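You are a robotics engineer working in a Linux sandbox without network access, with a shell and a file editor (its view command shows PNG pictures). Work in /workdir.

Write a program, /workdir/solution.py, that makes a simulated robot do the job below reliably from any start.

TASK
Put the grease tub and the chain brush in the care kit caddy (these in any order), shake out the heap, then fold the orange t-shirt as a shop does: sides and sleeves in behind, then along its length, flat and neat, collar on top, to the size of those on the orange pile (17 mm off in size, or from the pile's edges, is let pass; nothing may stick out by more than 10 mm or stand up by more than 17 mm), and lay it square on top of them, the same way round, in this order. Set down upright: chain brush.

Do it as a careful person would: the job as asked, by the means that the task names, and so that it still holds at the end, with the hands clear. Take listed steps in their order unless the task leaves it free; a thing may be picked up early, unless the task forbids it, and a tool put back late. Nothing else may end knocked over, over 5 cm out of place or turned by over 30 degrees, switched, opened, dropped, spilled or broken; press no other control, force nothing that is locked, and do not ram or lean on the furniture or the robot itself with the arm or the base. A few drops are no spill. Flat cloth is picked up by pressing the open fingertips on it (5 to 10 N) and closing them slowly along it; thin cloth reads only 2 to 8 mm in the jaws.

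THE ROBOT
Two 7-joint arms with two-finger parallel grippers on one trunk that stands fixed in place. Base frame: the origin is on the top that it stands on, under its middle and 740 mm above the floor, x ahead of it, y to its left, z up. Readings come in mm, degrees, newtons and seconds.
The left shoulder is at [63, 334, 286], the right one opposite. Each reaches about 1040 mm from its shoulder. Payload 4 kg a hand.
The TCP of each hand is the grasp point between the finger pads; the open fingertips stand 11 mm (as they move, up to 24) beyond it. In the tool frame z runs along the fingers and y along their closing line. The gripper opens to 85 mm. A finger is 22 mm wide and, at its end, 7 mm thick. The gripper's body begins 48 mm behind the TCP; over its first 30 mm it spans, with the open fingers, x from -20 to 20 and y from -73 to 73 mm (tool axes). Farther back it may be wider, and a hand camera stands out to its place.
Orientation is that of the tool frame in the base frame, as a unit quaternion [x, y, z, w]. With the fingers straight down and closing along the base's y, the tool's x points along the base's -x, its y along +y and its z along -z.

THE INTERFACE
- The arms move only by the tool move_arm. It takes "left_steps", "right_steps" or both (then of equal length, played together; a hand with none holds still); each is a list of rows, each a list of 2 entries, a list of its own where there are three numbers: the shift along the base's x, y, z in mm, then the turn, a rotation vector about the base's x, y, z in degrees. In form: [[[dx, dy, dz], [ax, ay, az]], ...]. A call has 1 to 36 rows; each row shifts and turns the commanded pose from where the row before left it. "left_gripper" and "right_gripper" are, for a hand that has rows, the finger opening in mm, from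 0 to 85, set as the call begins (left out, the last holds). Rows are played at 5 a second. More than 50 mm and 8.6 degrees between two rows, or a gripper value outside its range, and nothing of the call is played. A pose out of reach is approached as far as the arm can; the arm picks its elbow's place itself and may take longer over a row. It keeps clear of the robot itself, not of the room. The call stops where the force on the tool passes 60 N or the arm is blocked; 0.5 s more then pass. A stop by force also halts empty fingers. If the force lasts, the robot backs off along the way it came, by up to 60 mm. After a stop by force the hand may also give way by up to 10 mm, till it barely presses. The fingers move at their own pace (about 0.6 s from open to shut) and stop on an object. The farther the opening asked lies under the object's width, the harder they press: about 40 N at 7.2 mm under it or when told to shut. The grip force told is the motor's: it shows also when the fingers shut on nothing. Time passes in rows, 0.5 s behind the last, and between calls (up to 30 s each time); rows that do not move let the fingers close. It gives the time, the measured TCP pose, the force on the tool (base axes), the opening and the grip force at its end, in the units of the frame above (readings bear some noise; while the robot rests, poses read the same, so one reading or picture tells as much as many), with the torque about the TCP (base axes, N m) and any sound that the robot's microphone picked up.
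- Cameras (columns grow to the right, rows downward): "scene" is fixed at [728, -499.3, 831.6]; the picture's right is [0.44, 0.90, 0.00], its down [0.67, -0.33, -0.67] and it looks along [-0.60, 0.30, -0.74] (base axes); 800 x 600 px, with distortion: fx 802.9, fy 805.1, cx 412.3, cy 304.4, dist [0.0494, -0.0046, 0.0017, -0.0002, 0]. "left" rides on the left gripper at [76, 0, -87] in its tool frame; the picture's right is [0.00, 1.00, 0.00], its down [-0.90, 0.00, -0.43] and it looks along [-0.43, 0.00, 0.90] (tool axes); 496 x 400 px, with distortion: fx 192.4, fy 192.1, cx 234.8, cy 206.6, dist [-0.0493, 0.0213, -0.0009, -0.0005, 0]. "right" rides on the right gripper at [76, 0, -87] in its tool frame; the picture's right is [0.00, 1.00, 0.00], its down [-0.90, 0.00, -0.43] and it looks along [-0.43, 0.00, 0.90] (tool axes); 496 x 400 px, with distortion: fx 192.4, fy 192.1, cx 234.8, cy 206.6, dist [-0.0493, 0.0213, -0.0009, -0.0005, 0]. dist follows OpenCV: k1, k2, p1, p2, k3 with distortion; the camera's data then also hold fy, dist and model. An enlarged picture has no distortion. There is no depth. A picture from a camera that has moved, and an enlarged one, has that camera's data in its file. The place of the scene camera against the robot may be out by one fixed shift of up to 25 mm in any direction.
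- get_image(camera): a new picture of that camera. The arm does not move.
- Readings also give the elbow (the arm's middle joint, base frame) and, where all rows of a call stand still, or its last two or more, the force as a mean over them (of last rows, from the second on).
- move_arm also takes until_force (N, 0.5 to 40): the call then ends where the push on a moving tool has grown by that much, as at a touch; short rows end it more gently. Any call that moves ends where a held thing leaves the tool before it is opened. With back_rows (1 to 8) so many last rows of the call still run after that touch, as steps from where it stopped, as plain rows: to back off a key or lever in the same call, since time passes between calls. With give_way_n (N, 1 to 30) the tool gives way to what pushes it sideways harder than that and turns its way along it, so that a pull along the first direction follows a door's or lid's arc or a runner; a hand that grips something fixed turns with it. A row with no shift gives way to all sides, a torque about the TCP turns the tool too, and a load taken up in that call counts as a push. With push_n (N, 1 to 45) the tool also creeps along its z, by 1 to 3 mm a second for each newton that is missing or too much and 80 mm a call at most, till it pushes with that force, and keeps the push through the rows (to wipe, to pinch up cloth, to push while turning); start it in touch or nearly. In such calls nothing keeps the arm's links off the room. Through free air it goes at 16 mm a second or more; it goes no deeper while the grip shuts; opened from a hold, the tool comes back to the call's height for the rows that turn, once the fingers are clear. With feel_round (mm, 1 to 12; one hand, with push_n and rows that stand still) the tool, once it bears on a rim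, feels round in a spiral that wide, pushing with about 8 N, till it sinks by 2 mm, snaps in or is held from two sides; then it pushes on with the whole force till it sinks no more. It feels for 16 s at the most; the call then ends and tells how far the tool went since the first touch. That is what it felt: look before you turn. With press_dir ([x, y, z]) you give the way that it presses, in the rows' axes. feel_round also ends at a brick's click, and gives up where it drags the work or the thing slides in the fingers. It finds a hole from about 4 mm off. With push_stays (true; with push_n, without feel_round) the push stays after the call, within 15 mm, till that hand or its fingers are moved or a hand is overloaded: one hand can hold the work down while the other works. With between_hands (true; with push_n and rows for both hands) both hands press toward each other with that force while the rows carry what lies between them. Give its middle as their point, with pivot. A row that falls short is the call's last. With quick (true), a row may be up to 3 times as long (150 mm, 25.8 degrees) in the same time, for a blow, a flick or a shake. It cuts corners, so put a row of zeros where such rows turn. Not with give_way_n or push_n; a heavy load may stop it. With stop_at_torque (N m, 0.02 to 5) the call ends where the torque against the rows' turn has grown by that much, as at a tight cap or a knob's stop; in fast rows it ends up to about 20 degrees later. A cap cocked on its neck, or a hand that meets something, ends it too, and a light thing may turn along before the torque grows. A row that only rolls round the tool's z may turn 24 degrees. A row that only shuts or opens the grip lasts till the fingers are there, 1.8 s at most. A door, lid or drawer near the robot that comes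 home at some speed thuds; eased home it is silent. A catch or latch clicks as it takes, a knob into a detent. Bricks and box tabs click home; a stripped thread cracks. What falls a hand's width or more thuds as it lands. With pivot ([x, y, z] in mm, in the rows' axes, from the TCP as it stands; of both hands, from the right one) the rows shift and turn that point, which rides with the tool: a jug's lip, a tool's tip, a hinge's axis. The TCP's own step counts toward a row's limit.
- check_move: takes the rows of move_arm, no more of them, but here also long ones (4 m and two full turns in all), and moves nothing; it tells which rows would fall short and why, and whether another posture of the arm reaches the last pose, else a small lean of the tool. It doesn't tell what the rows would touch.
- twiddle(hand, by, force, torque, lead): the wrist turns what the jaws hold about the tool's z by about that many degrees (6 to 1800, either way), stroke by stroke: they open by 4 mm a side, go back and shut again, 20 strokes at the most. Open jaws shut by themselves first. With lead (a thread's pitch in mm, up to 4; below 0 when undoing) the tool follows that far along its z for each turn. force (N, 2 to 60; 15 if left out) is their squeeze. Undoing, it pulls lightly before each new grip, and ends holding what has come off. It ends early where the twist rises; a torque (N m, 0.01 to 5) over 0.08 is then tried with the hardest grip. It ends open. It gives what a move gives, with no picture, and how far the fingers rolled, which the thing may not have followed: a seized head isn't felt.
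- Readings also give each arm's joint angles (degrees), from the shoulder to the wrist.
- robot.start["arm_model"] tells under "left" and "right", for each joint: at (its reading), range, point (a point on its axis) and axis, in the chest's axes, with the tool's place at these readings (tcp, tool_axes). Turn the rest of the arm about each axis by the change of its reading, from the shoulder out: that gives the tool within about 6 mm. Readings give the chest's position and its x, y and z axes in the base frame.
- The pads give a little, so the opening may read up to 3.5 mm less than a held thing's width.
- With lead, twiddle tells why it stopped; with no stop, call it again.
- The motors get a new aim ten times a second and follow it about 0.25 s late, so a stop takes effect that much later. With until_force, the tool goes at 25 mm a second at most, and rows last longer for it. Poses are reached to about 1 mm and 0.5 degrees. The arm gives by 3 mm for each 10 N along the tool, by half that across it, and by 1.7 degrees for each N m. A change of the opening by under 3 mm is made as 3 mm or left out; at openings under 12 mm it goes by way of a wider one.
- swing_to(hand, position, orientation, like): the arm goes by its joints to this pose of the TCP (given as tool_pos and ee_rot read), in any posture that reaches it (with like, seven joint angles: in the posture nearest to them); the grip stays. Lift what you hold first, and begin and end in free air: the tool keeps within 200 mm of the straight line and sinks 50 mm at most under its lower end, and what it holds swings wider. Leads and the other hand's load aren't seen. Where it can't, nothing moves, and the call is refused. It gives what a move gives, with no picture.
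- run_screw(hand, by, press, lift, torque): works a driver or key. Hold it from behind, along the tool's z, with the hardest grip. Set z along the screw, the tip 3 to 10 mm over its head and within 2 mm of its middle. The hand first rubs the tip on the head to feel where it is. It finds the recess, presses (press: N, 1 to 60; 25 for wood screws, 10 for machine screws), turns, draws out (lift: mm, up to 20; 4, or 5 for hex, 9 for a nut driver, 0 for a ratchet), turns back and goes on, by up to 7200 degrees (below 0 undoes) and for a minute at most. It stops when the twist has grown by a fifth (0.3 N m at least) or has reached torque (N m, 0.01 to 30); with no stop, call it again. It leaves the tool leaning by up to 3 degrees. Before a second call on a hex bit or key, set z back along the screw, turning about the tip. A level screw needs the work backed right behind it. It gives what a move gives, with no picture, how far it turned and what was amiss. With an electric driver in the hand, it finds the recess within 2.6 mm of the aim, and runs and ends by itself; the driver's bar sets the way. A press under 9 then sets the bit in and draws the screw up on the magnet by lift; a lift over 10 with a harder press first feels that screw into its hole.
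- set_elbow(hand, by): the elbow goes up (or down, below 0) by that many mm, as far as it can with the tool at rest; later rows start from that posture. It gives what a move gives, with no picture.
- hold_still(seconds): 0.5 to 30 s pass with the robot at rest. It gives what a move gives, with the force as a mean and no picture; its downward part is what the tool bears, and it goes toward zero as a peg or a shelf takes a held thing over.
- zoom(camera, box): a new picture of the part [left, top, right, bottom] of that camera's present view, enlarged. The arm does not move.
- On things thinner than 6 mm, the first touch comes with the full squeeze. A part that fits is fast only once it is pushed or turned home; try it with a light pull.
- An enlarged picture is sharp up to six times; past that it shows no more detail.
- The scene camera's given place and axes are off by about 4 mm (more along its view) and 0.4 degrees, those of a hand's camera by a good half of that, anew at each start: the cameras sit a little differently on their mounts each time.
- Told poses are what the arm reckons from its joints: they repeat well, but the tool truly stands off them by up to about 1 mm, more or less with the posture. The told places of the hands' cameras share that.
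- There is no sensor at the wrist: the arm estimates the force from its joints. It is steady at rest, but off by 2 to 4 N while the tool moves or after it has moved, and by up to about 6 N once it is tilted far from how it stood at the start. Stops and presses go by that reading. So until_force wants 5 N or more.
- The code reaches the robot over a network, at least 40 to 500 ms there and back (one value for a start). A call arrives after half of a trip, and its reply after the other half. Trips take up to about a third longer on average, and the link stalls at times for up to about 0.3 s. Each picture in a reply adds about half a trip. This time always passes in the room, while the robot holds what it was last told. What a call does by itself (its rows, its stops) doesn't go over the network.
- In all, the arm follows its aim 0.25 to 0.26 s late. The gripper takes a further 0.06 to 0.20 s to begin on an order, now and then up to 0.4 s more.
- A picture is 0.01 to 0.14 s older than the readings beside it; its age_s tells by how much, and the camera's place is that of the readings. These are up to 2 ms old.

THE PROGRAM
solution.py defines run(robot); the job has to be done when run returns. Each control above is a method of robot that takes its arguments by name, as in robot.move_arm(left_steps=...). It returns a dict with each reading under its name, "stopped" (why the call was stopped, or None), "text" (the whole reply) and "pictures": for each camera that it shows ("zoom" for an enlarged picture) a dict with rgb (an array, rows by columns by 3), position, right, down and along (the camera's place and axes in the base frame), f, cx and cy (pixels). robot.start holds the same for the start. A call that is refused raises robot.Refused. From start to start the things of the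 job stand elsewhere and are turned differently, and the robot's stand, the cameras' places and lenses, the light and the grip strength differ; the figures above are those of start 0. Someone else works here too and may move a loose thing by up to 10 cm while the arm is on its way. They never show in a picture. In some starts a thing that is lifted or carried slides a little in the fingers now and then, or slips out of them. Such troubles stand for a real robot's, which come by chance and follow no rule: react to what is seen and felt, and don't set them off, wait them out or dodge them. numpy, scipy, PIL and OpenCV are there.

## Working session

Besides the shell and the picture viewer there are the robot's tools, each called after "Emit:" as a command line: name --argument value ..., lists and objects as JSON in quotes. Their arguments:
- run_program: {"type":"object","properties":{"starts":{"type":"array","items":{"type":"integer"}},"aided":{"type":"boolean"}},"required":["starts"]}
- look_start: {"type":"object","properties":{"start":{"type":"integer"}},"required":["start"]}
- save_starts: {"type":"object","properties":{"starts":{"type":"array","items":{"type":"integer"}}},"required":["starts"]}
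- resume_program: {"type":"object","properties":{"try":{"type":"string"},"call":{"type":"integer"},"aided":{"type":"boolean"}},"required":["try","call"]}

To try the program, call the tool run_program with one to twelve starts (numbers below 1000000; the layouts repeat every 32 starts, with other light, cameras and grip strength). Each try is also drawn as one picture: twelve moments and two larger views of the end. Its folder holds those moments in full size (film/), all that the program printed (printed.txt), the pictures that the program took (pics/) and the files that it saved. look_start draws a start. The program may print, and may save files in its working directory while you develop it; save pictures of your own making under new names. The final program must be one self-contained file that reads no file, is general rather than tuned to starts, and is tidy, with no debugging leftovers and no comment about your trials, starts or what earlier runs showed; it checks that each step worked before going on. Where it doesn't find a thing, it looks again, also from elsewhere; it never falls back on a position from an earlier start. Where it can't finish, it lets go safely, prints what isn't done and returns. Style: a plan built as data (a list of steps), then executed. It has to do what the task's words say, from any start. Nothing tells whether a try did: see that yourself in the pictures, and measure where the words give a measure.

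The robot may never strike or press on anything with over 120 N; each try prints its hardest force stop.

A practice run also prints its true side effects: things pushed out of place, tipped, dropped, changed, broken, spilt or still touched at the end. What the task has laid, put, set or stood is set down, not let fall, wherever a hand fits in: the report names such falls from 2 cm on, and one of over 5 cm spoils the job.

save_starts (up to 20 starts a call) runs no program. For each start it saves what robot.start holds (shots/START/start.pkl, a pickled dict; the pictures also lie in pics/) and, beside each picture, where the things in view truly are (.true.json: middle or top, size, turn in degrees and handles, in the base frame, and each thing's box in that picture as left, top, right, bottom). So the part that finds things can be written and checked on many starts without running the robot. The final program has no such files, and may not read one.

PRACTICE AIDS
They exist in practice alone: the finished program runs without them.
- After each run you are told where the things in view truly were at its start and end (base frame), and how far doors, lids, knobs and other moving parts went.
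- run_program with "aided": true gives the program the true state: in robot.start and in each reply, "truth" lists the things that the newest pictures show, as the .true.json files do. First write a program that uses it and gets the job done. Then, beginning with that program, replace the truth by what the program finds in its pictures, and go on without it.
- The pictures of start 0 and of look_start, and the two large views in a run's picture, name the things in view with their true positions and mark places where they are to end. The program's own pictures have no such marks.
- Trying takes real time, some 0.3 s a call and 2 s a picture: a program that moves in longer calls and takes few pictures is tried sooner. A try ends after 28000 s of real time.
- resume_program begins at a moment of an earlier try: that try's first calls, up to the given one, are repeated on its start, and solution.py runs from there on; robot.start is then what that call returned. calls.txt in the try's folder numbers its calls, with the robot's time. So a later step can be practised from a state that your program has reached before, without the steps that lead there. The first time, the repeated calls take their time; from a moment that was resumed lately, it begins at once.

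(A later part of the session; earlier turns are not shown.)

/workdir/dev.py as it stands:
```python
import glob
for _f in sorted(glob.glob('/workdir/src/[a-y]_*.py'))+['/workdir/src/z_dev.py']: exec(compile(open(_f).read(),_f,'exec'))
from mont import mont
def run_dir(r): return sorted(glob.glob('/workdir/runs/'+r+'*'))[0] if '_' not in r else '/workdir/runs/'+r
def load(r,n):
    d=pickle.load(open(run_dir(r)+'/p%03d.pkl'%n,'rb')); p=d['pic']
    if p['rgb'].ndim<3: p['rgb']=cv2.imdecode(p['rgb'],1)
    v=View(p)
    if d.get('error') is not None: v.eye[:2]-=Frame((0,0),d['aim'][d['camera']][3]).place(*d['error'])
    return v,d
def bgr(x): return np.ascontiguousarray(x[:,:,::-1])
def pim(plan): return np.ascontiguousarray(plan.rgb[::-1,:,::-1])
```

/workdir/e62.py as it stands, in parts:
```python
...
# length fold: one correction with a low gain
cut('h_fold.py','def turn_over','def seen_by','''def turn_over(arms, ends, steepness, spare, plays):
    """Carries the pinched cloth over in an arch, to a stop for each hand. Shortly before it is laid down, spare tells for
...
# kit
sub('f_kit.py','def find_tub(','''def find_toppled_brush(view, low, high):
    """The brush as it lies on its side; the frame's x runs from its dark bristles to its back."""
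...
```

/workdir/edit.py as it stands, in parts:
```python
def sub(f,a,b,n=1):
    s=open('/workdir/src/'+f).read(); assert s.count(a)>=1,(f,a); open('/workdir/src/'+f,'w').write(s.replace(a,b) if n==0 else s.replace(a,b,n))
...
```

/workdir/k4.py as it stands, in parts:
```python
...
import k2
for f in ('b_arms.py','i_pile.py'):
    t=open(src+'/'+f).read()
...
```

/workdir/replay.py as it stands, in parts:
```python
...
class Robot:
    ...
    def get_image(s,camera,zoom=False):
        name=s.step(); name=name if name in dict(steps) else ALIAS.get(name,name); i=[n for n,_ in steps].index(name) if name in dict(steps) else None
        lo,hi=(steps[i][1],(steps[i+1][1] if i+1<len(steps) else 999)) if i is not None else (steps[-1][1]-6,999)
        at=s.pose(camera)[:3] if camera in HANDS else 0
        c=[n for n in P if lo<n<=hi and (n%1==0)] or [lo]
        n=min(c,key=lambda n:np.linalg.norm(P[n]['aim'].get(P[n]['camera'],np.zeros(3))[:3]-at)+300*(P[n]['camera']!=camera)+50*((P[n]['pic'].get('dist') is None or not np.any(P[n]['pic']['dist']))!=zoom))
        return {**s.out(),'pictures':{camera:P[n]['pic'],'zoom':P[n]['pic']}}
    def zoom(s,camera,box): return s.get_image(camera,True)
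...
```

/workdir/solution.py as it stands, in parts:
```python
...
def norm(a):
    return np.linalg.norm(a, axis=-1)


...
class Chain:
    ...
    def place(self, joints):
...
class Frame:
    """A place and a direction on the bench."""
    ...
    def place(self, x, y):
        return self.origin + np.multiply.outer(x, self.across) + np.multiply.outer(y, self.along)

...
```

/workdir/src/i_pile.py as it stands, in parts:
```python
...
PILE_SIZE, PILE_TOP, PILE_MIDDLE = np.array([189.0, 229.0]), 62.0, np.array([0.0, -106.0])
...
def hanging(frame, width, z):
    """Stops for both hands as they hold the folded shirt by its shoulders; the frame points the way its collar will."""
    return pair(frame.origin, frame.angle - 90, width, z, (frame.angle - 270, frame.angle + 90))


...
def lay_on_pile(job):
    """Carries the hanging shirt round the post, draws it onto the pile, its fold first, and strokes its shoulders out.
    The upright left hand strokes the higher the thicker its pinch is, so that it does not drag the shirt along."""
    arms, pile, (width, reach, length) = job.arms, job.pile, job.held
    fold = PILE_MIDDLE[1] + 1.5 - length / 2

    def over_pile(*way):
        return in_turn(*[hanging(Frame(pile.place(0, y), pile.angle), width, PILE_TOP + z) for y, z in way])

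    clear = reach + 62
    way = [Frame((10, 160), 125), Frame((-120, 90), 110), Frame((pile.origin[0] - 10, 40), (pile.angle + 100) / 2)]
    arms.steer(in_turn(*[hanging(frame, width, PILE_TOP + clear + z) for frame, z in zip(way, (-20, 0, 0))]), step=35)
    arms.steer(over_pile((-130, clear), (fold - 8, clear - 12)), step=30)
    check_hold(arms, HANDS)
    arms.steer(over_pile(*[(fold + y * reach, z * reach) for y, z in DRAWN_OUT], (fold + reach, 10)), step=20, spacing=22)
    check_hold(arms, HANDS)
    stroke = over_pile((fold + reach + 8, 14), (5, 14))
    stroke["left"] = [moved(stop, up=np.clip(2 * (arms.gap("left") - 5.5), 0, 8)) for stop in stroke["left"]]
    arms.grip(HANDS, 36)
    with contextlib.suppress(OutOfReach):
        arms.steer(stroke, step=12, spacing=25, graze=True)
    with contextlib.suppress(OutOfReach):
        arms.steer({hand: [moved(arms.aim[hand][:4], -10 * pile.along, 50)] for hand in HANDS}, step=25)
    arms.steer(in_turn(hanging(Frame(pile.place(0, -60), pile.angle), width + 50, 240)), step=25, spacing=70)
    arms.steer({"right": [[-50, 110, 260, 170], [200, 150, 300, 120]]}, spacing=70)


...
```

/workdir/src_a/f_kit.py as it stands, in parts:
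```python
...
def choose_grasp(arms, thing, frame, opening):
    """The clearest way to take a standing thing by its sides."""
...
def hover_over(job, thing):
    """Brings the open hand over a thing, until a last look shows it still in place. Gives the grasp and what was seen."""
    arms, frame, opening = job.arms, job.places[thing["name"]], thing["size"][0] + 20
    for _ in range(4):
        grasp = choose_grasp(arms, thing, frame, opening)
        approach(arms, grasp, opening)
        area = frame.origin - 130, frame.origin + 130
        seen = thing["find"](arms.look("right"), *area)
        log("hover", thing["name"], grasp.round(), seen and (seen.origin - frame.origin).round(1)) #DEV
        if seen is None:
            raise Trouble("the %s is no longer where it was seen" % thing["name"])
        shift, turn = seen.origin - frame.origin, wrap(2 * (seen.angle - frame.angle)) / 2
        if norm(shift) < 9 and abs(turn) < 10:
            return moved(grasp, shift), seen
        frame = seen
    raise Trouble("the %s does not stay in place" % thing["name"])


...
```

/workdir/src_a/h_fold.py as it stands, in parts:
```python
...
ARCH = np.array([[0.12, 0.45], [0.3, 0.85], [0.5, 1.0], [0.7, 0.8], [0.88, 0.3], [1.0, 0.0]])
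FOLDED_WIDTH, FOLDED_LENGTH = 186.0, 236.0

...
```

```bash
cd /workdir; cp -r src src_071; python3 - <<'EOF'
from edit import *
sub('f_kit.py',"""    for _ in range(4):
        grasp = choose_grasp(arms, thing, frame, opening)""","""    for play in (9, 13, 13, 16):
        grasp = choose_grasp(arms, thing, frame, opening)""")
sub('f_kit.py',"if norm(shift) < 9 and abs(turn) < 10:","if norm(shift) < play and abs(turn) < 10:")
sub('i_pile.py',"""    fold = PILE_MIDDLE[1] + 1.5 - length / 2
""","""    middle, fold = -4, PILE_MIDDLE[1] - 2.5 - length / 2
""")
sub('i_pile.py',"hanging(Frame(pile.place(0, y), pile.angle), width, PILE_TOP + z)","hanging(Frame(pile.place(middle, y), pile.angle), width, PILE_TOP + z)")
sub('h_fold.py',"FOLDED_WIDTH, FOLDED_LENGTH = 186.0, 236.0","FOLDED_WIDTH, FOLDED_LENGTH = 188.0, 236.0")
EOF
./final.sh; python3 unused.py; diff runs/071_start131/solution.py solution.py; python3 -c "import solution"
```

```text
1831 solution.py
unused run
long lines []
[]
1045c1045
<     for _ in range(4):
---
>     for play in (9, 13, 13, 16):
1053c1053
<         if norm(shift) < 9 and abs(turn) < 10:
---
>         if norm(shift) < play and abs(turn) < 10:
1317c1317
< FOLDED_WIDTH, FOLDED_LENGTH = 186.0, 236.0
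---
> FOLDED_WIDTH, FOLDED_LENGTH = 188.0, 236.0
1618c1618
<     fold = PILE_MIDDLE[1] + 1.5 - length / 2
---
>     middle, fold = -4, PILE_MIDDLE[1] - 2.5 - length / 2
1621c1621
<         return in_turn(*[hanging(Frame(pile.place(0, y), pile.angle), width, PILE_TOP + z) for y, z in way])
---
>         return in_turn(*[hanging(Frame(pile.place(middle, y), pile.angle), width, PILE_TOP + z) for y, z in way])
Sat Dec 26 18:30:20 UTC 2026
```

Emit:
run_program --starts '[135,136,137,138,139,140,141,142,143,144,145,146]'

```text
start 135: the program ran to its end; ended at 540 s after 294 calls; force stops 0; side effects: none; picture: runs/072_start135/film.png
truly, at the start (base frame, mm): grease tub middle [277.0, -294.0, 19.0], turned -50.0 degrees; care kit caddy top [304.0, -471.0, 4.0], turned -45.0 degrees; chain brush middle [234.0, -350.0, 18.0], turned -46.0 degrees; orange t-shirt middle [399.0, -14.0, 22.0], its own corners (two of the hem, then the upper outer ends) [[343.0, -14.0, 3.0], [405.0, -11.0, 2.0], [403.0, -84.0, 1.0], [407.0, 109.0, 2.0]], the middle of its top edge [455.0, -1.0, 2.0], 22% lying open; care kit caddy middle [335.0, -440.0, 11.0], turned -45.0 degrees; yellow polishing cloth middle [517.0, -225.0, 16.0], its own corners [[541.0, -240.0, 1.0], [476.0, -301.0, 1.0], [583.0, -285.0, 48.0], [618.0, -147.0, 1.0]], 27% lying open; wash bottle middle [364.0, -206.0, 49.0], turned -45.0 degrees; oil bottle middle [320.0, -250.0, 44.0], turned -45.0 degrees; bottle cap middle [178.0, -392.0, 10.0], turned -45.0 degrees; bottle cap middle [144.0, -426.0, 10.0], turned -45.0 degrees
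truly, at the end (base frame, mm): grease tub middle [355.0, -463.0, 23.0], turned -51.0 degrees; care kit caddy top [304.0, -471.0, 4.0], turned -45.0 degrees; chain brush middle [271.0, -468.0, 22.0], turned -47.0 degrees; orange t-shirt middle [-240.0, 132.0, 74.0], its own corners (two of the hem, then the upper outer ends) [[-194.0, 201.0, 71.0], [-168.0, 155.0, 72.0], [-254.0, 142.0, 67.0], [-195.0, 101.0, 79.0]], the middle of its top edge [-141.0, 191.0, 69.0], 28% lying open; folded orange t-shirt middle [-221.0, 144.0, 52.0], turned -58.0 degrees; folded orange t-shirt middle [-208.0, 143.0, 31.0], turned -57.0 degrees; folded orange t-shirt middle [-218.0, 145.0, 10.0], turned -60.0 degrees; wash bottle middle [364.0, -206.0, 49.0], turned -45.0 degrees; oil bottle middle [320.0, -250.0, 44.0], turned -45.0 degrees
Done: the tub and the brush are in the caddy, and the folded shirt lies on the pile.

start 136: the program ran to its end; ended at 508 s after 261 calls; force stops 0; side effects: none; picture: runs/072_start136/film.png
truly, at the start (base frame, mm): grease tub middle [302.0, -320.0, 19.0], turned -44.0 degrees; care kit caddy top [339.0, -507.0, 4.0], turned -45.0 degrees; chain brush middle [260.0, -393.0, 18.0], turned -39.0 degrees; orange t-shirt middle [348.0, -29.0, 22.0], its own corners (two of the hem, then the upper outer ends) [[299.0, -3.0, 3.0], [355.0, -28.0, 2.0], [319.0, -93.0, 1.0], [412.0, 76.0, 2.0]], the middle of its top edge [404.0, -44.0, 2.0], 22% lying open; care kit caddy middle [370.0, -476.0, 11.0], turned -45.0 degrees; bottle cap middle [213.0, -428.0, 10.0], turned -45.0 degrees; wash bottle middle [400.0, -241.0, 49.0], turned -45.0 degrees; bottle cap middle [179.0, -462.0, 10.0], turned -45.0 degrees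; oil bottle middle [356.0, -285.0, 44.0], turned -45.0 degrees; yellow polishing cloth middle [553.0, -261.0, 16.0], its own corners [[577.0, -275.0, 1.0], [511.0, -337.0, 1.0], [618.0, -320.0, 48.0], [653.0, -183.0, 1.0]], 27% lying open
truly, at the end (base frame, mm): grease tub middle [386.0, -499.0, 23.0], turned -45.0 degrees; care kit caddy top [339.0, -507.0, 4.0], turned -45.0 degrees; chain brush middle [302.0, -506.0, 22.0], turned -39.0 degrees; orange t-shirt middle [-204.0, 113.0, 74.0], its own corners (two of the hem, then the upper outer ends) [[-132.0, 168.0, 71.0], [-118.0, 120.0, 73.0], [-212.0, 139.0, 68.0], [-168.0, 72.0, 77.0]], the middle of its top edge [-97.0, 143.0, 65.0], 27% lying open; folded orange t-shirt middle [-188.0, 121.0, 52.0], turned -69.0 degrees; folded orange t-shirt middle [-181.0, 124.0, 31.0], turned -68.0 degrees; folded orange t-shirt middle [-190.0, 128.0, 10.0], turned -71.0 degrees; wash bottle middle [400.0, -241.0, 49.0], turned -45.0 degrees; oil bottle middle [356.0, -285.0, 44.0], turned -45.0 degrees
Done: the tub and the brush are in the caddy, and the folded shirt lies on the pile.

start 137: the program ran to its end; ended at 574 s after 304 calls; force stops 0; side effects: care caddy was pushed out of place; picture: runs/072_start137/film.png
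truly, at the start (base frame, mm): grease tub middle [285.0, -294.0, 19.0], turned -27.0 degrees; care kit caddy top [304.0, -471.0, 4.0], turned -45.0 degrees; chain brush middle [216.0, -347.0, 18.0], turned -57.0 degrees; orange t-shirt middle [384.0, -10.0, 22.0], its own corners (two of the hem, then the upper outer ends) [[329.0, -1.0, 3.0], [391.0, -8.0, 2.0], [376.0, -80.0, 1.0], [412.0, 110.0, 2.0]], the middle of its top edge [442.0, -7.0, 2.0], 22% lying open; care kit caddy middle [334.0, -441.0, 11.0], turned -45.0 degrees; oil bottle middle [320.0, -250.0, 44.0], turned -45.0 degrees; wash bottle middle [364.0, -206.0, 49.0], turned -45.0 degrees; bottle cap middle [177.0, -392.0, 10.0], turned -45.0 degrees; yellow polishing cloth middle [517.0, -226.0, 16.0], its own corners [[541.0, -240.0, 1.0], [475.0, -301.0, 1.0], [583.0, -285.0, 48.0], [618.0, -148.0, 1.0]], 27% lying open; bottle cap middle [144.0, -426.0, 10.0], turned -45.0 degrees
truly, at the end (base frame, mm): grease tub middle [409.0, -511.0, 23.0], turned -13.0 degrees; care kit caddy top [362.0, -532.0, 4.0], turned -29.0 degrees; chain brush middle [329.0, -540.0, 22.0], turned -53.0 degrees; orange t-shirt middle [-228.0, 220.0, 74.0], its own corners (two of the hem, then the upper outer ends) [[-183.0, 279.0, 68.0], [-153.0, 225.0, 72.0], [-242.0, 249.0, 67.0], [-176.0, 209.0, 76.0]], the middle of its top edge [-122.0, 276.0, 64.0], 29% lying open; folded orange t-shirt middle [-218.0, 229.0, 52.0], turned -61.0 degrees; folded orange t-shirt middle [-206.0, 229.0, 31.0], turned -60.0 degrees; folded orange t-shirt middle [-216.0, 232.0, 10.0], turned -63.0 degrees; wash bottle middle [364.0, -206.0, 49.0], turned -45.0 degrees; oil bottle middle [320.0, -250.0, 44.0], turned -45.0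 degrees
Could not put the chain brush in the caddy: the chain brush is not in the caddy.
Done: the tub and the brush are in the caddy, and the folded shirt lies on the pile.

start 138: the program ran to its end; ended at 481 s after 270 calls; force stops 0; side effects: none; picture: runs/072_start138/film.png
truly, at the start (base frame, mm): grease tub middle [361.0, -369.0, 19.0], turned -28.0 degrees; care kit caddy top [375.0, -542.0, 4.0], turned -45.0 degrees; chain brush middle [288.0, -403.0, 18.0], turned -48.0 degrees; orange t-shirt middle [384.0, -83.0, 22.0], its own corners (two of the hem, then the upper outer ends) [[332.0, -63.0, 3.0], [391.0, -82.0, 2.0], [362.0, -150.0, 1.0], [436.0, 28.0, 2.0]], the middle of its top edge [441.0, -92.0, 2.0], 22% lying open; wash bottle middle [435.0, -276.0, 49.0], turned -45.0 degrees; care kit caddy middle [405.0, -511.0, 11.0], turned -45.0 degrees; oil bottle middle [391.0, -320.0, 44.0], turned -45.0 degrees; yellow polishing cloth middle [588.0, -296.0, 16.0], its own corners [[612.0, -311.0, 1.0], [546.0, -372.0, 1.0], [654.0, -355.0, 48.0], [689.0, -218.0, 1.0]], 27% lying open; bottle cap middle [248.0, -463.0, 10.0], turned -45.0 degrees; bottle cap middle [214.0, -497.0, 10.0], turned -45.0 degrees
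truly, at the end (base frame, mm): grease tub middle [422.0, -529.0, 23.0], turned -27.0 degrees; care kit caddy top [375.0, -542.0, 4.0], turned -45.0 degrees; chain brush middle [341.0, -536.0, 22.0], turned -45.0 degrees; orange t-shirt middle [-138.0, 134.0, 75.0], its own corners (two of the hem, then the upper outer ends) [[-97.0, 192.0, 71.0], [-62.0, 151.0, 71.0], [-154.0, 144.0, 68.0], [-129.0, 116.0, 72.0]], the middle of its top edge [-39.0, 205.0, 64.0], 28% lying open; folded orange t-shirt middle [-126.0, 145.0, 52.0], turned -52.0 degrees; folded orange t-shirt middle [-114.0, 146.0, 31.0], turned -51.0 degrees; folded orange t-shirt middle [-121.0, 145.0, 10.0], turned -53.0 degrees; wash bottle middle [435.0, -276.0, 49.0], turned -45.0 degrees; oil bottle middle [391.0, -320.0, 44.0], turned -45.0 degrees
Done: the tub and the brush are in the caddy, and the folded shirt lies on the pile.

start 139: the program ran to its end; ended at 524 s after 271 calls; force stops 0; side effects: none; picture: runs/072_start139/film.png
truly, at the start (base frame, mm): grease tub middle [276.0, -302.0, 19.0], turned -38.0 degrees; care kit caddy top [304.0, -471.0, 4.0], turned -45.0 degrees; chain brush middle [229.0, -352.0, 18.0], turned -41.0 degrees; orange t-shirt middle [322.0, 13.0, 22.0], its own corners (two of the hem, then the upper outer ends) [[267.0, 25.0, 3.0], [329.0, 16.0, 2.0], [311.0, -56.0, 1.0], [356.0, 132.0, 2.0]], the middle of its top edge [380.0, 14.0, 2.0], 22% lying open; care kit caddy middle [335.0, -440.0, 11.0], turned -45.0 degrees; yellow polishing cloth middle [517.0, -225.0, 16.0], its own corners [[541.0, -240.0, 1.0], [476.0, -301.0, 1.0], [583.0, -285.0, 48.0], [618.0, -147.0, 1.0]], 27% lying open; wash bottle middle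 [364.0, -206.0, 49.0], turned -45.0 degrees; oil bottle middle [320.0, -250.0, 44.0], turned -45.0 degrees; bottle cap middle [178.0, -392.0, 10.0], turned -45.0 degrees; bottle cap middle [144.0, -426.0, 10.0], turned -45.0 degrees
truly, at the end (base frame, mm): grease tub middle [326.0, -407.0, 23.0], turned -23.0 degrees; care kit caddy top [304.0, -471.0, 4.0], turned -45.0 degrees; chain brush middle [273.0, -466.0, 22.0], turned -43.0 degrees; orange t-shirt middle [-187.0, 204.0, 73.0], its own corners (two of the hem, then the upper outer ends) [[-140.0, 265.0, 72.0], [-93.0, 214.0, 72.0], [-178.0, 240.0, 74.0], [-124.0, 213.0, 83.0]], the middle of its top edge [-87.0, 258.0, 64.0], 28% lying open; folded orange t-shirt middle [-174.0, 209.0, 52.0], turned -60.0 degrees; folded orange t-shirt middle [-161.0, 209.0, 31.0], turned -59.0 degrees; folded orange t-shirt middle [-171.0, 211.0, 10.0], turned -61.0 degrees; wash bottle middle [364.0, -206.0, 49.0], turned -45.0 degrees; oil bottle middle [320.0, -250.0, 44.0], turned -45.0 degrees
Done: the tub and the brush are in the caddy, and the folded shirt lies on the pile.

start 140: the program ran to its end; ended at 490 s after 252 calls; force stops 0; side effects: none; picture: runs/072_start140/film.png
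truly, at the start (base frame, mm): grease tub middle [276.0, -290.0, 19.0], turned 44.0 degrees; care kit caddy top [304.0, -471.0, 4.0], turned -45.0 degrees; chain brush middle [211.0, -325.0, 18.0], turned -40.0 degrees; orange t-shirt middle [382.0, -18.0, 22.0], its own corners (two of the hem, then the upper outer ends) [[327.0, -9.0, 3.0], [388.0, -15.0, 2.0], [374.0, -88.0, 1.0], [410.0, 102.0, 2.0]], the middle of its top edge [439.0, -15.0, 2.0], 22% lying open; wash bottle middle [364.0, -206.0, 49.0], turned -45.0 degrees; care kit caddy middle [335.0, -440.0, 11.0], turned -45.0 degrees; yellow polishing cloth middle [517.0, -225.0, 16.0], its own corners [[541.0, -240.0, 1.0], [476.0, -301.0, 1.0], [583.0, -285.0, 48.0], [618.0, -147.0, 1.0]], 27% lying open; oil bottle middle [320.0, -250.0, 44.0], turned -45.0 degrees; bottle cap middle [178.0, -392.0, 10.0], turned -45.0 degrees; bottle cap middle [144.0, -426.0, 10.0], turned -45.0 degrees
truly, at the end (base frame, mm): grease tub middle [354.0, -465.0, 23.0], turned 43.0 degrees; care kit caddy top [304.0, -471.0, 4.0], turned -45.0 degrees; chain brush middle [270.0, -475.0, 22.0], turned -39.0 degrees; orange t-shirt middle [-194.0, 164.0, 75.0], its own corners (two of the hem, then the upper outer ends) [[-157.0, 214.0, 74.0], [-94.0, 161.0, 69.0], [-196.0, 188.0, 69.0], [-136.0, 171.0, 78.0]], the middle of its top edge [-91.0, 217.0, 64.0], 29% lying open; folded orange t-shirt middle [-181.0, 173.0, 52.0], turned -59.0 degrees; folded orange t-shirt middle [-168.0, 172.0, 31.0], turned -58.0 degrees; folded orange t-shirt middle [-178.0, 175.0, 10.0], turned -61.0 degrees; wash bottle middle [364.0, -206.0, 49.0], turned -45.0 degrees; oil bottle middle [320.0, -250.0, 44.0], turned -45.0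 degrees
Done: the tub and the brush are in the caddy, and the folded shirt lies on the pile.

start 141: the program ran to its end; ended at 546 s after 334 calls; force stops 0; side effects: none; picture: runs/072_start141/film.png
truly, at the start (base frame, mm): grease tub middle [274.0, -300.0, 19.0], turned -55.0 degrees; care kit caddy top [304.0, -471.0, 4.0], turned -45.0 degrees; chain brush middle [239.0, -363.0, 18.0], turned -43.0 degrees; orange t-shirt middle [337.0, 16.0, 22.0], its own corners (two of the hem, then the upper outer ends) [[290.0, 47.0, 3.0], [344.0, 16.0, 2.0], [301.0, -44.0, 1.0], [411.0, 115.0, 2.0]], the middle of its top edge [391.0, -4.0, 2.0], 22% lying open; care kit caddy middle [335.0, -440.0, 11.0], turned -45.0 degrees; yellow polishing cloth middle [517.0, -225.0, 16.0], its own corners [[541.0, -240.0, 1.0], [476.0, -301.0, 1.0], [583.0, -285.0, 48.0], [618.0, -147.0, 1.0]], 27% lying open; wash bottle middle [364.0, -206.0, 49.0], turned -45.0 degrees; oil bottle middle [320.0, -250.0, 44.0], turned -45.0 degrees; bottle cap middle [178.0, -392.0, 10.0], turned -45.0 degrees; bottle cap middle [144.0, -426.0, 10.0], turned -45.0 degrees
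truly, at the end (base frame, mm): grease tub middle [356.0, -462.0, 23.0], turned -54.0 degrees; care kit caddy top [304.0, -471.0, 4.0], turned -45.0 degrees; chain brush middle [272.0, -471.0, 22.0], turned -43.0 degrees; orange t-shirt middle [-238.0, 159.0, 74.0], its own corners (two of the hem, then the upper outer ends) [[-190.0, 208.0, 69.0], [-173.0, 176.0, 73.0], [-239.0, 184.0, 73.0], [-187.0, 153.0, 81.0]], the middle of its top edge [-129.0, 212.0, 64.0], 28% lying open; folded orange t-shirt middle [-224.0, 163.0, 52.0], turned -58.0 degrees; folded orange t-shirt middle [-210.0, 162.0, 31.0], turned -57.0 degrees; folded orange t-shirt middle [-220.0, 164.0, 10.0], turned -60.0 degrees; wash bottle middle [364.0, -206.0, 49.0], turned -45.0 degrees; oil bottle middle [320.0, -250.0, 44.0], turned -45.0 degrees
Done: the tub and the brush are in the caddy, and the folded shirt lies on the pile.

start 142: the program ran to its end; ended at 515 s after 297 calls; force stops 0; side effects: none; picture: runs/072_start142/film.png
truly, at the start (base frame, mm): grease tub middle [279.0, -288.0, 19.0], turned -41.0 degrees; care kit caddy top [304.0, -471.0, 4.0], turned -45.0 degrees; chain brush middle [218.0, -325.0, 18.0], turned -41.0 degrees; orange t-shirt middle [394.0, -35.0, 22.0], its own corners (two of the hem, then the upper outer ends) [[345.0, -7.0, 3.0], [401.0, -35.0, 2.0], [362.0, -98.0, 1.0], [462.0, 68.0, 2.0]], the middle of its top edge [449.0, -52.0, 2.0], 22% lying open; yellow polishing cloth middle [517.0, -226.0, 16.0], its own corners [[541.0, -240.0, 1.0], [475.0, -301.0, 1.0], [583.0, -285.0, 48.0], [618.0, -148.0, 1.0]], 27% lying open; care kit caddy middle [334.0, -441.0, 11.0], turned -45.0 degrees; wash bottle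 middle [364.0, -206.0, 49.0], turned -45.0 degrees; oil bottle middle [320.0, -250.0, 44.0], turned -45.0 degrees; bottle cap middle [177.0, -392.0, 10.0], turned -45.0 degrees; bottle cap middle [144.0, -426.0, 10.0], turned -45.0 degrees
truly, at the end (base frame, mm): grease tub middle [354.0, -463.0, 23.0], turned -41.0 degrees; care kit caddy top [304.0, -471.0, 4.0], turned -45.0 degrees; chain brush middle [270.0, -470.0, 22.0], turned -41.0 degrees; orange t-shirt middle [-209.0, 97.0, 75.0], its own corners (two of the hem, then the upper outer ends) [[-177.0, 175.0, 73.0], [-141.0, 133.0, 73.0], [-203.0, 148.0, 77.0], [-171.0, 101.0, 87.0]], the middle of its top edge [-106.0, 169.0, 64.0], 27% lying open; folded orange t-shirt middle [-198.0, 116.0, 52.0], turned -46.0 degrees; folded orange t-shirt middle [-189.0, 122.0, 31.0], turned -45.0 degrees; folded orange t-shirt middle [-197.0, 120.0, 10.0], turned -47.0 degrees; wash bottle middle [364.0, -206.0, 49.0], turned -45.0 degrees; oil bottle middle [320.0, -250.0, 44.0], turned -45.0 degrees
Done: the tub and the brush are in the caddy, and the folded shirt lies on the pile.

start 143: the program ran to its end; ended at 469 s after 267 calls; force stops 0; side effects: none; picture: runs/072_start143/film.png
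truly, at the start (base frame, mm): grease tub middle [285.0, -312.0, 19.0], turned -43.0 degrees; care kit caddy top [304.0, -471.0, 4.0], turned -45.0 degrees; chain brush middle [217.0, -343.0, 18.0], turned -52.0 degrees; orange t-shirt middle [369.0, 2.0, 22.0], its own corners (two of the hem, then the upper outer ends) [[317.0, 21.0, 3.0], [376.0, 3.0, 2.0], [348.0, -65.0, 1.0], [419.0, 114.0, 1.0]], the middle of its top edge [426.0, -6.0, 2.0], 22% lying open; care kit caddy middle [335.0, -440.0, 11.0], turned -45.0 degrees; wash bottle middle [364.0, -206.0, 49.0], turned -45.0 degrees; yellow polishing cloth middle [517.0, -225.0, 16.0], its own corners [[541.0, -240.0, 1.0], [476.0, -301.0, 1.0], [583.0, -285.0, 48.0], [618.0, -147.0, 1.0]], 27% lying open; bottle cap middle [178.0, -392.0, 10.0], turned -45.0 degrees; oil bottle middle [320.0, -250.0, 44.0], turned -45.0 degrees; bottle cap middle [144.0, -426.0, 10.0], turned -45.0 degrees
truly, at the end (base frame, mm): grease tub middle [351.0, -462.0, 23.0], turned -43.0 degrees; care kit caddy top [304.0, -471.0, 4.0], turned -45.0 degrees; chain brush middle [268.0, -466.0, 22.0], turned -53.0 degrees; orange t-shirt middle [-248.0, 184.0, 73.0], its own corners (two of the hem, then the upper outer ends) [[-206.0, 252.0, 70.0], [-160.0, 223.0, 71.0], [-231.0, 232.0, 67.0], [-237.0, 141.0, 76.0]], the middle of its top edge [-172.0, 273.0, 65.0], 28% lying open; folded orange t-shirt middle [-235.0, 192.0, 52.0], turned -46.0 degrees; folded orange t-shirt middle [-225.0, 198.0, 31.0], turned -45.0 degrees; folded orange t-shirt middle [-233.0, 195.0, 10.0], turned -47.0 degrees; wash bottle middle [364.0, -206.0, 49.0], turned -45.0 degrees; oil bottle middle [320.0, -250.0, 44.0], turned -45.0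 degrees
Done: the tub and the brush are in the caddy, and the folded shirt lies on the pile.

start 144: the program ran to its end; ended at 461 s after 270 calls; force stops 0; side effects: none; picture: runs/072_start144/film.png
truly, at the start (base frame, mm): grease tub middle [251.0, -259.0, 19.0], turned -53.0 degrees; care kit caddy top [268.0, -436.0, 4.0], turned -45.0 degrees; chain brush middle [195.0, -305.0, 18.0], turned -58.0 degrees; orange t-shirt middle [290.0, 35.0, 22.0], its own corners (two of the hem, then the upper outer ends) [[249.0, 72.0, 3.0], [297.0, 33.0, 2.0], [247.0, -20.0, 1.0], [378.0, 121.0, 1.0]], the middle of its top edge [341.0, 7.0, 2.0], 22% lying open; yellow polishing cloth middle [482.0, -190.0, 16.0], its own corners [[506.0, -205.0, 1.0], [440.0, -266.0, 1.0], [548.0, -249.0, 48.0], [583.0, -112.0, 1.0]], 27% lying open; wash bottle middle [329.0, -170.0, 49.0], turned -45.0 degrees; care kit caddy middle [299.0, -405.0, 11.0], turned -45.0 degrees; oil bottle middle [285.0, -214.0, 44.0], turned -45.0 degrees; bottle cap middle [142.0, -357.0, 10.0], turned -45.0 degrees
truly, at the end (base frame, mm): grease tub middle [322.0, -430.0, 23.0], turned -53.0 degrees; care kit caddy top [268.0, -436.0, 4.0], turned -45.0 degrees; chain brush middle [236.0, -436.0, 22.0], turned -59.0 degrees; orange t-shirt middle [-203.0, 208.0, 73.0], its own corners (two of the hem, then the upper outer ends) [[-159.0, 272.0, 72.0], [-110.0, 245.0, 73.0], [-207.0, 246.0, 69.0], [-207.0, 192.0, 71.0]], the middle of its top edge [-103.0, 266.0, 64.0], 28% lying open; folded orange t-shirt middle [-189.0, 214.0, 52.0], turned -54.0 degrees; folded orange t-shirt middle [-176.0, 213.0, 31.0], turned -53.0 degrees; folded orange t-shirt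 middle [-184.0, 213.0, 10.0], turned -56.0 degrees; wash bottle middle [329.0, -170.0, 49.0], turned -45.0 degrees; oil bottle middle [285.0, -214.0, 44.0], turned -45.0 degrees; yellow polishing cloth middle [482.0, -190.0, 16.0], its own corners [[506.0, -205.0, 1.0], [440.0, -266.0, 1.0], [548.0, -249.0, 48.0], [583.0, -112.0, 1.0]], 27% lying open
Done: the tub and the brush are in the caddy, and the folded shirt lies on the pile.

start 145: the program ran to its end; ended at 465 s after 262 calls; force stops 0; side effects: none; picture: runs/072_start145/film.png
truly, at the start (base frame, mm): grease tub middle [356.0, -370.0, 19.0], turned -90.0 degrees; care kit caddy top [375.0, -542.0, 4.0], turned -45.0 degrees; chain brush middle [293.0, -427.0, 18.0], turned -72.0 degrees; orange t-shirt middle [448.0, -73.0, 22.0], its own corners (two of the hem, then the upper outer ends) [[399.0, -47.0, 3.0], [455.0, -72.0, 2.0], [420.0, -137.0, 1.0], [512.0, 33.0, 2.0]], the middle of its top edge [504.0, -87.0, 2.0], 22% lying open; care kit caddy middle [405.0, -511.0, 11.0], turned -45.0 degrees; bottle cap middle [248.0, -463.0, 10.0], turned -45.0 degrees; bottle cap middle [214.0, -497.0, 10.0], turned -45.0 degrees; wash bottle middle [435.0, -276.0, 49.0], turned -45.0 degrees; oil bottle middle [391.0, -320.0, 44.0], turned -45.0 degrees; yellow polishing cloth middle [588.0, -296.0, 16.0], its own corners [[612.0, -311.0, 1.0], [546.0, -372.0, 1.0], [654.0, -355.0, 48.0], [689.0, -218.0, 1.0]], 27% lying open
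truly, at the end (base frame, mm): grease tub middle [419.0, -534.0, 23.0], turned -90.0 degrees; care kit caddy top [375.0, -542.0, 4.0], turned -45.0 degrees; chain brush middle [341.0, -543.0, 22.0], turned -72.0 degrees; orange t-shirt middle [-146.0, 136.0, 74.0], its own corners (two of the hem, then the upper outer ends) [[-146.0, 220.0, 76.0], [-98.0, 213.0, 73.0], [-183.0, 134.0, 78.0], [-125.0, 124.0, 79.0]], the middle of its top edge [-87.0, 239.0, 68.0], 28% lying open; folded orange t-shirt middle [-141.0, 156.0, 52.0], turned -23.0 degrees; folded orange t-shirt middle [-133.0, 163.0, 31.0], turned -22.0 degrees; folded orange t-shirt middle [-141.0, 161.0, 10.0], turned -24.0 degrees; wash bottle middle [435.0, -276.0, 49.0], turned -45.0 degrees; oil bottle middle [391.0, -320.0, 44.0], turned -45.0 degrees
Done: the tub and the brush are in the caddy, and the folded shirt lies on the pile.

start 146: the program ran to its end; ended at 500 s after 271 calls; force stops 0; side effects: none; picture: runs/072_start146/film.png
truly, at the start (base frame, mm): grease tub middle [322.0, -334.0, 19.0], turned -40.0 degrees; care kit caddy top [339.0, -507.0, 4.0], turned -45.0 degrees; chain brush middle [261.0, -370.0, 18.0], turned -47.0 degrees; orange t-shirt middle [352.0, -18.0, 22.0], its own corners (two of the hem, then the upper outer ends) [[296.0, -20.0, 3.0], [358.0, -14.0, 2.0], [358.0, -88.0, 1.0], [355.0, 105.0, 2.0]], the middle of its top edge [408.0, -3.0, 2.0], 22% lying open; care kit caddy middle [370.0, -476.0, 11.0], turned -45.0 degrees; oil bottle middle [356.0, -285.0, 44.0], turned -45.0 degrees; wash bottle middle [400.0, -241.0, 49.0], turned -45.0 degrees; bottle cap middle [213.0, -428.0, 10.0], turned -45.0 degrees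; yellow polishing cloth middle [553.0, -261.0, 16.0], its own corners [[576.0, -275.0, 1.0], [511.0, -337.0, 1.0], [618.0, -320.0, 48.0], [653.0, -183.0, 1.0]], 27% lying open; bottle cap middle [179.0, -462.0, 10.0], turned -45.0 degrees
truly, at the end (base frame, mm): grease tub middle [391.0, -501.0, 23.0], turned -40.0 degrees; care kit caddy top [339.0, -507.0, 4.0], turned -45.0 degrees; chain brush middle [308.0, -507.0, 22.0], turned -46.0 degrees; orange t-shirt middle [-200.0, 141.0, 74.0], its own corners (two of the hem, then the upper outer ends) [[-136.0, 186.0, 72.0], [-124.0, 144.0, 70.0], [-193.0, 184.0, 72.0], [-162.0, 107.0, 84.0]], the middle of its top edge [-85.0, 176.0, 64.0], 29% lying open; folded orange t-shirt middle [-182.0, 148.0, 52.0], turned -70.0 degrees; folded orange t-shirt middle [-176.0, 151.0, 31.0], turned -69.0 degrees; folded orange t-shirt middle [-184.0, 154.0, 10.0], turned -72.0 degrees; wash bottle middle [400.0, -241.0, 49.0], turned -45.0 degrees; oil bottle middle [356.0, -285.0, 44.0], turned -45.0 degrees
Done: the tub and the brush are in the caddy, and the folded shirt lies on the pile.
```

```bash
cd /workdir; cat > truth_072.json <<'EOF'
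{"135":[-221,144,-58,-141,191],"136":[-188,121,-69,-97,143],"137":[-218,229,-61,-122,276],"138":[-126,145,-52,-39,205],"139":[-174,209,-60,-87,258],"140":[-181,173,-59,-91,217],"141":[-224,163,-58,-129,212],"142":[-198,116,-46,-106,169],"143":[-235,192,-46,-172,273],"144":[-189,214,-54,-103,266],"145":[-141,156,-23,-87,239],"146":[-182,148,-70,-85,176]}
EOF
python3 uv.py 072 2>&1 | tail -14; head -70 runs/072_start137/calls.txt | tr '\n' ';'; ls runs/072_start137 runs/072_start137/film
```

```text
135 328 x  -95.. 96 (-104..100) y -120(-123)..105 len 228 top 31 med 23 neck [-3. 93.] sets 3
136 297 x  -98.. 93 (-101.. 95) y -112(-115)..104 len 219 top 27 med 20 neck [-12.  93.] sets 3
137 340 x  -93.. 93 (-104.. 95) y -113(-117)..112 len 229 top 31 med 26 neck [ -5. 107.] sets 4
138 304 x  -95.. 93 ( -97.. 98) y -110(-113)..112 len 225 top 30 med 21 neck [ -6. 105.] sets 3
139 307 x  -89.. 91 ( -92.. 94) y -112(-113)..111 len 224 top 27 med 20 neck [ -1. 100.] sets 3
140 287 x -100.. 91 (-101.. 97) y -109(-109)..116 len 225 top 30 med 24 neck [ -9. 100.] sets 3
141 371 x  -91.. 99 ( -92..103) y -114(-116)..113 len 229 top 34 med 27 neck [ -9. 107.] sets 6
142 332 x  -97.. 84 ( -99.. 89) y -120(-122)..114 len 236 top 31 med 24 neck [-26. 103.] sets 5
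143 301 x  -85.. 97 ( -92..102) y -116(-120)..109 len 229 top 30 med 21 neck [ 15. 102.] sets 3
144 303 x  -90.. 95 ( -91.. 99) y -113(-119)..109 len 228 top 31 med 21 neck [ -8. 100.] sets 3
145 297 x  -96.. 85 (-109.. 88) y -119(-119)..103 len 222 top 29 med 18 neck [-17.  98.] sets 4
146 304 x  -95.. 89 ( -97.. 90) y -119(-119)..110 len 229 top 31 med 24 neck [ -7. 101.] sets 3
1 2.0 s move_arm;2 2.2 s get_image;3 4.1 s move_arm;4 4.3 s get_image;5 4.7 s zoom;6 10.6 s move_arm;7 10.8 s get_image;8 11.2 s zoom;9 18.7 s move_arm;10 21.1 s swing_to;11 28.7 s move_arm;12 32.8 s swing_to;13 33.1 s get_image;14 33.5 s zoom;15 38.5 s move_arm;16 39.7 s move_arm;17 40.9 s move_arm;18 41.1 s get_image;19 45.2 s move_arm;20 47.5 s move_arm;21 50.1 s move_arm;22 52.4 s move_arm;23 53.8 s move_arm;24 55.2 s move_arm;25 57.4 s move_arm;26 57.7 s get_image;27 58.0 s zoom;28 60.9 s move_arm;29 61.1 s get_image;30 61.5 s zoom;31 63.2 s move_arm;32 63.5 s get_image;33 63.8 s zoom;34 66.1 s move_arm;35 67.9 s move_arm;36 71.1 s swing_to;37 72.3 s move_arm;38 72.6 s get_image;39 76.9 s move_arm;40 79.4 s move_arm;41 81.5 s move_arm;42 83.2 s move_arm;43 84.6 s move_arm;44 86.0 s move_arm;45 88.7 s move_arm;46 88.9 s get_image;47 89.3 s zoom;48 91.8 s move_arm;49 92.1 s get_image;50 92.5 s zoom;51 95.3 s move_arm;52 95.6 s get_image;53 95.9 s zoom;54 97.8 s move_arm;55 98.0 s get_image;56 98.4 s zoom;57 100.5 s move_arm;58 101.6 s move_arm;59 102.8 s move_arm;60 103.0 s get_image;61 107.3 s move_arm;62 109.1 s move_arm;63 111.0 s move_arm;64 113.4 s move_arm;65 114.8 s move_arm;66 116.3 s move_arm;67 118.5 s move_arm;68 118.8 s get_image;69 119.1 s zoom;70 122.5 s move_arm;runs/072_start137:
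calls.txt
film
film.png
pics
printed.txt
solution.py

runs/072_start137/film:
00_0s.png
01_39s.png
02_63s.png
03_89s.png
04_113s.png
05_146s.png
06_202s.png
07_255s.png
08_322s.png
09_405s.png
10_490s.png
11_574s.png
```

View /workdir/v/a.png

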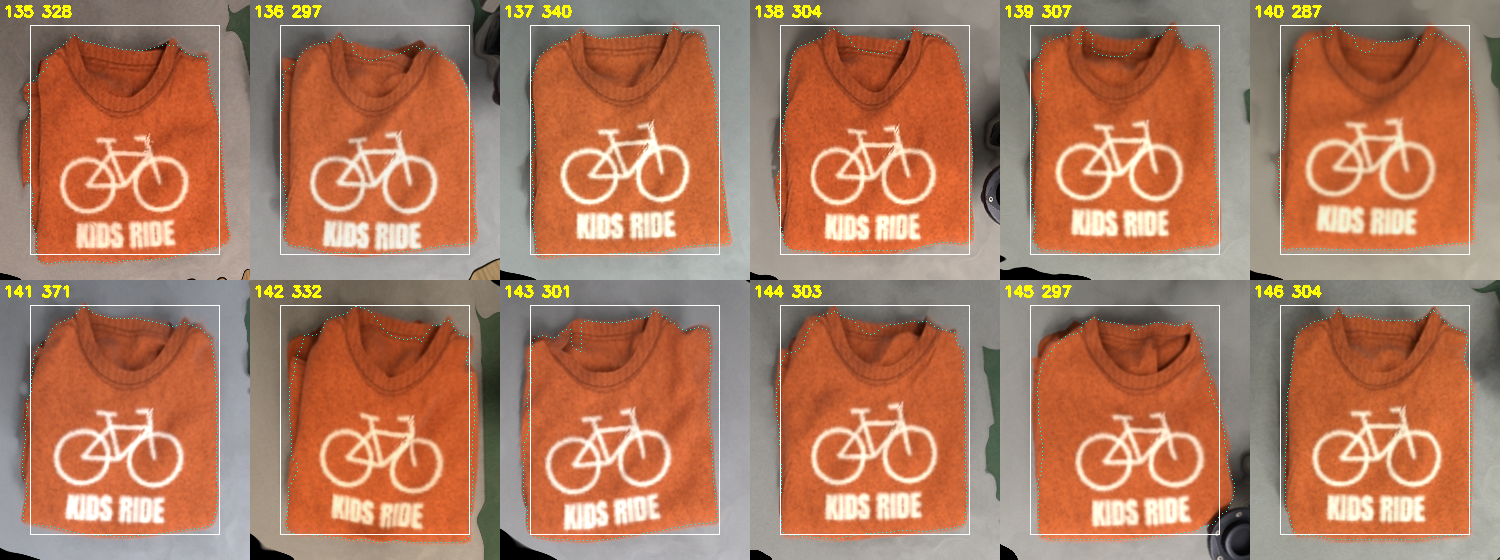

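```bash
cd /workdir; python3 - <<'EOF'
import cv2,glob,numpy as np,json
d='runs/072_start137/'
ims=[cv2.resize(cv2.imread(f),(500,375)) for f in sorted(glob.glob(d+'film/*.png'))[1:5]]
fs=sorted(glob.glob(d+'pics/*_right.png'))
sel=[]
for f in fs:
    n=int(f.split('/')[-1][:3])
    if 10<n<85:
        j=json.load(open(f[:-4]+'.json')); print(n,np.round(j['position']),j.get('time_s'))
        sel.append(f)
print(len(sel))
cv2.imwrite('v/a.png',np.vstack([np.hstack(ims[:2]),np.hstack(ims[2:])]))
EOF
ls runs/072_start137/pics | head -130 | grep png | tr '\n' ' '
```

```text
16 [ 345. -349.  471.] None
22 [ 370. -269.  196.] None
32 [ 344. -348.  469.] None
36 [ 353. -296.  310.] None
40 [ 240. -409.  311.] None
47 [ 340. -270.  156.] None
58 [ 344. -349.  470.] None
61 [ 344. -349.  470.] None
65 [ 360. -377.  311.] None
68 [ 247. -491.  310.] None
74 [ 325. -427.  216.] None
84 [ 344. -348.  469.] None
12
000_left.png 000_right.png 000_scene.png 002_left.png 004_left.png 005_zoom.png 008_left.png 009_zoom.png 016_right.png 017_zoom.png 022_right.png 032_right.png 034_zoom.png 036_right.png 037_zoom.png 040_right.png 041_zoom.png 047_right.png 058_right.png 059_zoom.png 061_right.png 062_zoom.png 065_right.png 066_zoom.png 068_right.png 069_zoom.png 074_right.png 084_right.png 085_zoom.png 088_right.png 089_zoom.png 091_right.png 092_zoom.png 096_right.png 098_right.png 099_zoom.png 118_left.png 119_zoom.png 135_left.png 136_zoom.png 155_left.png 156_zoom.png 166_left.png 167_zoom.png 175_left.png 176_right.png 181_left.png 182_zoom.png 189_left.png 190_right.png 196_left.png 197_zoom.png 207_left.png 208_right.png 219_left.png 221_left.png 222_zoom.png 227_left.png 228_zoom.png 243_scene.png 285_left.png 286_zoom.png 290_left.png 291_zoom.png 293_left.png 
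```

View /workdir/v/a.png

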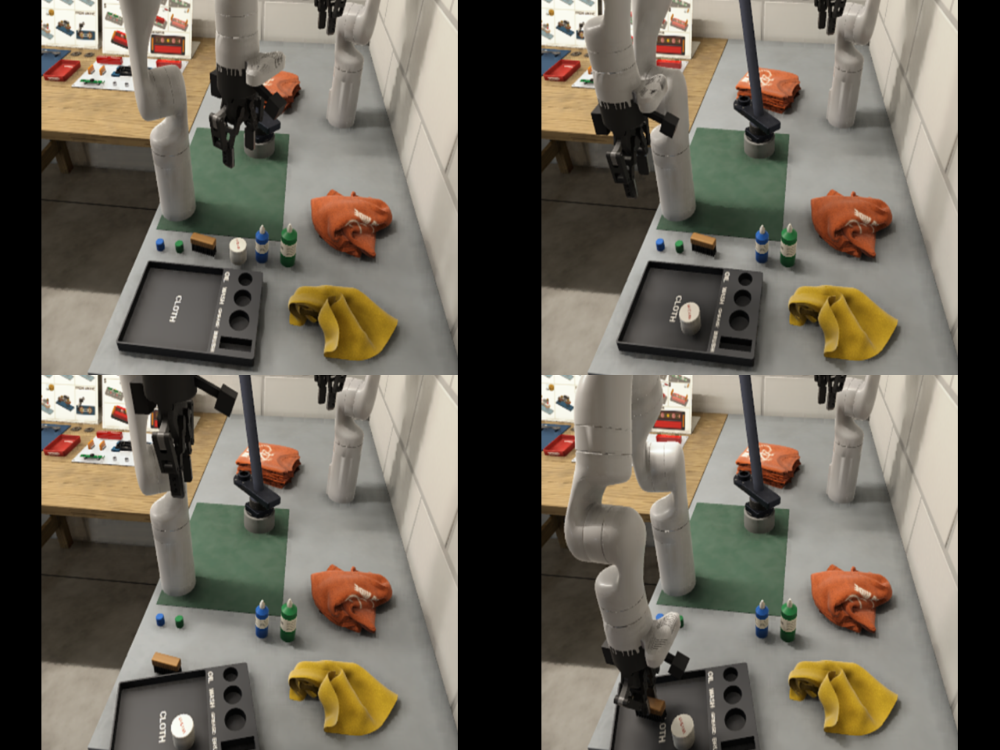

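```bash
cd /workdir; cat > solution.py <<'EOF'
import numpy as np
def run(robot):
    s=robot.start
    print({k:s[k] for k in s if k.startswith('right_') and 'joint' not in k}, s.get('stopped'))
    robot.get_image(camera='right')
    robot.zoom(camera='scene',box=[130,330,490,600])
EOF
grep -n "def go" -A48 src/b_arms.py; grep -n "def grip" -A14 src/b_arms.py
```

```text
201:    def go(self, paths, step=STEP, grip=None, **options):
202-        """Takes the hands through their poses together. Tells whether a touch ended the move."""
203-        chains = self.cut({hand: np.atleast_2d(path) for hand, path in paths.items()}, step)
204-        count = len(next(iter(chains.values()))) - 1
205-        for first in range(0, count, 36):
206-            call = dict(options)
207-            for hand, chain in chains.items():
208-                part = chain[first:first + 37]
209-                axes = tool_axes(part)
210-                shifts = np.diff(part[:, :3] - TCP_TO_TIP * axes[:, :, 2], axis=0) @ BENCH.T
211-                turns = Rotation.from_matrix(BENCH @ axes[1:] @ np.swapaxes(BENCH @ axes[:-1], 1, 2))
212-                call[hand + "_steps"] = np.stack([shifts, turns.as_rotvec(degrees=True)], 1).tolist()
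213-                if grip is not None:
214-                    call[hand + "_gripper"] = self.opening[hand] = float(grip)
215-                self.aim[hand] = part[-1].copy()
216-            before = {h: self.joints(h) for h in HANDS} #DEV
217-            reply = self.robot.move_arm(**call)
218-            self.reading.update(reply)
219-            trace_move(self, chains, first, reply, before, options) #DEV
220-            short = "out of reach" in reply["text"] and any(
221-                norm(self.measured(hand)[:3] - self.aim[hand][:3]) > 8 for hand in chains)
222-            if reply["stopped"] or short or "push_n" in options:
223-                for hand in chains:
224-                    self.aim[hand] = self.measured(hand)
225-                    self.aim[hand][2] -= 0.3 * max(self.force(hand)[2], 0)
226-            if reply["stopped"] and "as much as was asked" in reply["stopped"]:
227-                return True
228-            if reply["stopped"] and "left the tool" in reply["stopped"] and all(self.gap(hand) > 20 for hand in chains):
229-                rest = {hand: chain[np.argmin(norm(chain[:, :3] - self.aim[hand][:3])) + 1:] for hand, chain in chains.items()}
230-                return self.go({hand: [*part, chains[hand][-1]] for hand, part in rest.items()}, **options)
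231-            if reply["stopped"] and "left the tool" in reply["stopped"]:
232-                raise Slip("the load has slipped from the fingers")
233-            if reply["stopped"]:
234-                raise (OutOfReach if "near the other arm" in reply["stopped"] else Trouble)(reply["stopped"])
235-            if short:
236-                raise OutOfReach("a pose was out of reach")
237-        return False
238-
239-    def grip(self, hands, opening, rows=2, **options):
240-        self.go({hand: [self.aim[hand]] * rows for hand in hands}, grip=opening, **options)
241-
242-    def swing(self, hand, q, swivel=0.0):
243-        """Moves an arm by its joints to a pose in free air, and sets its elbow."""
244-        axes = BENCH @ tool_axes(q)
245-        joints = self.joints(hand) #DEV
246-        reply = self.robot.swing_to(hand=hand, position=(BENCH @ q[:3] - TCP_TO_TIP * axes[:, 2]).tolist(),
247-                                    orientation=Rotation.from_matrix(axes).as_quat().tolist(),
248-                                    like=np.clip(self.chain[hand].posture(q, swivel), -175, 175).tolist())
249-        self.reading.update(reply)
239:    def grip(self, hands, opening, rows=2, **options):
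240-        self.go({hand: [self.aim[hand]] * rows for hand in hands}, grip=opening, **options)
241-
242-    def swing(self, hand, q, swivel=0.0):
243-        """Moves an arm by its joints to a pose in free air, and sets its elbow."""
244-        axes = BENCH @ tool_axes(q)
245-        joints = self.joints(hand) #DEV
246-        reply = self.robot.swing_to(hand=hand, position=(BENCH @ q[:3] - TCP_TO_TIP * axes[:, 2]).tolist(),
247-                                    orientation=Rotation.from_matrix(axes).as_quat().tolist(),
248-                                    like=np.clip(self.chain[hand].posture(q, swivel), -175, 175).tolist())
249-        self.reading.update(reply)
250-        self.aim[hand] = np.array(q, float)
251-        DEV["calls"] = DEV.get("calls", 0) + 1; log("#%d swing" % DEV["calls"], hand, joints.round(), self.joints(hand).round(), self.reading["time_s"], np.round(self.measured(hand) - q, 1), reply["stopped"] or "", "gap", self.gap(hand)) #DEV
252-        self.aim[hand] = self.measured(hand)
253-        if reply["stopped"]:
```

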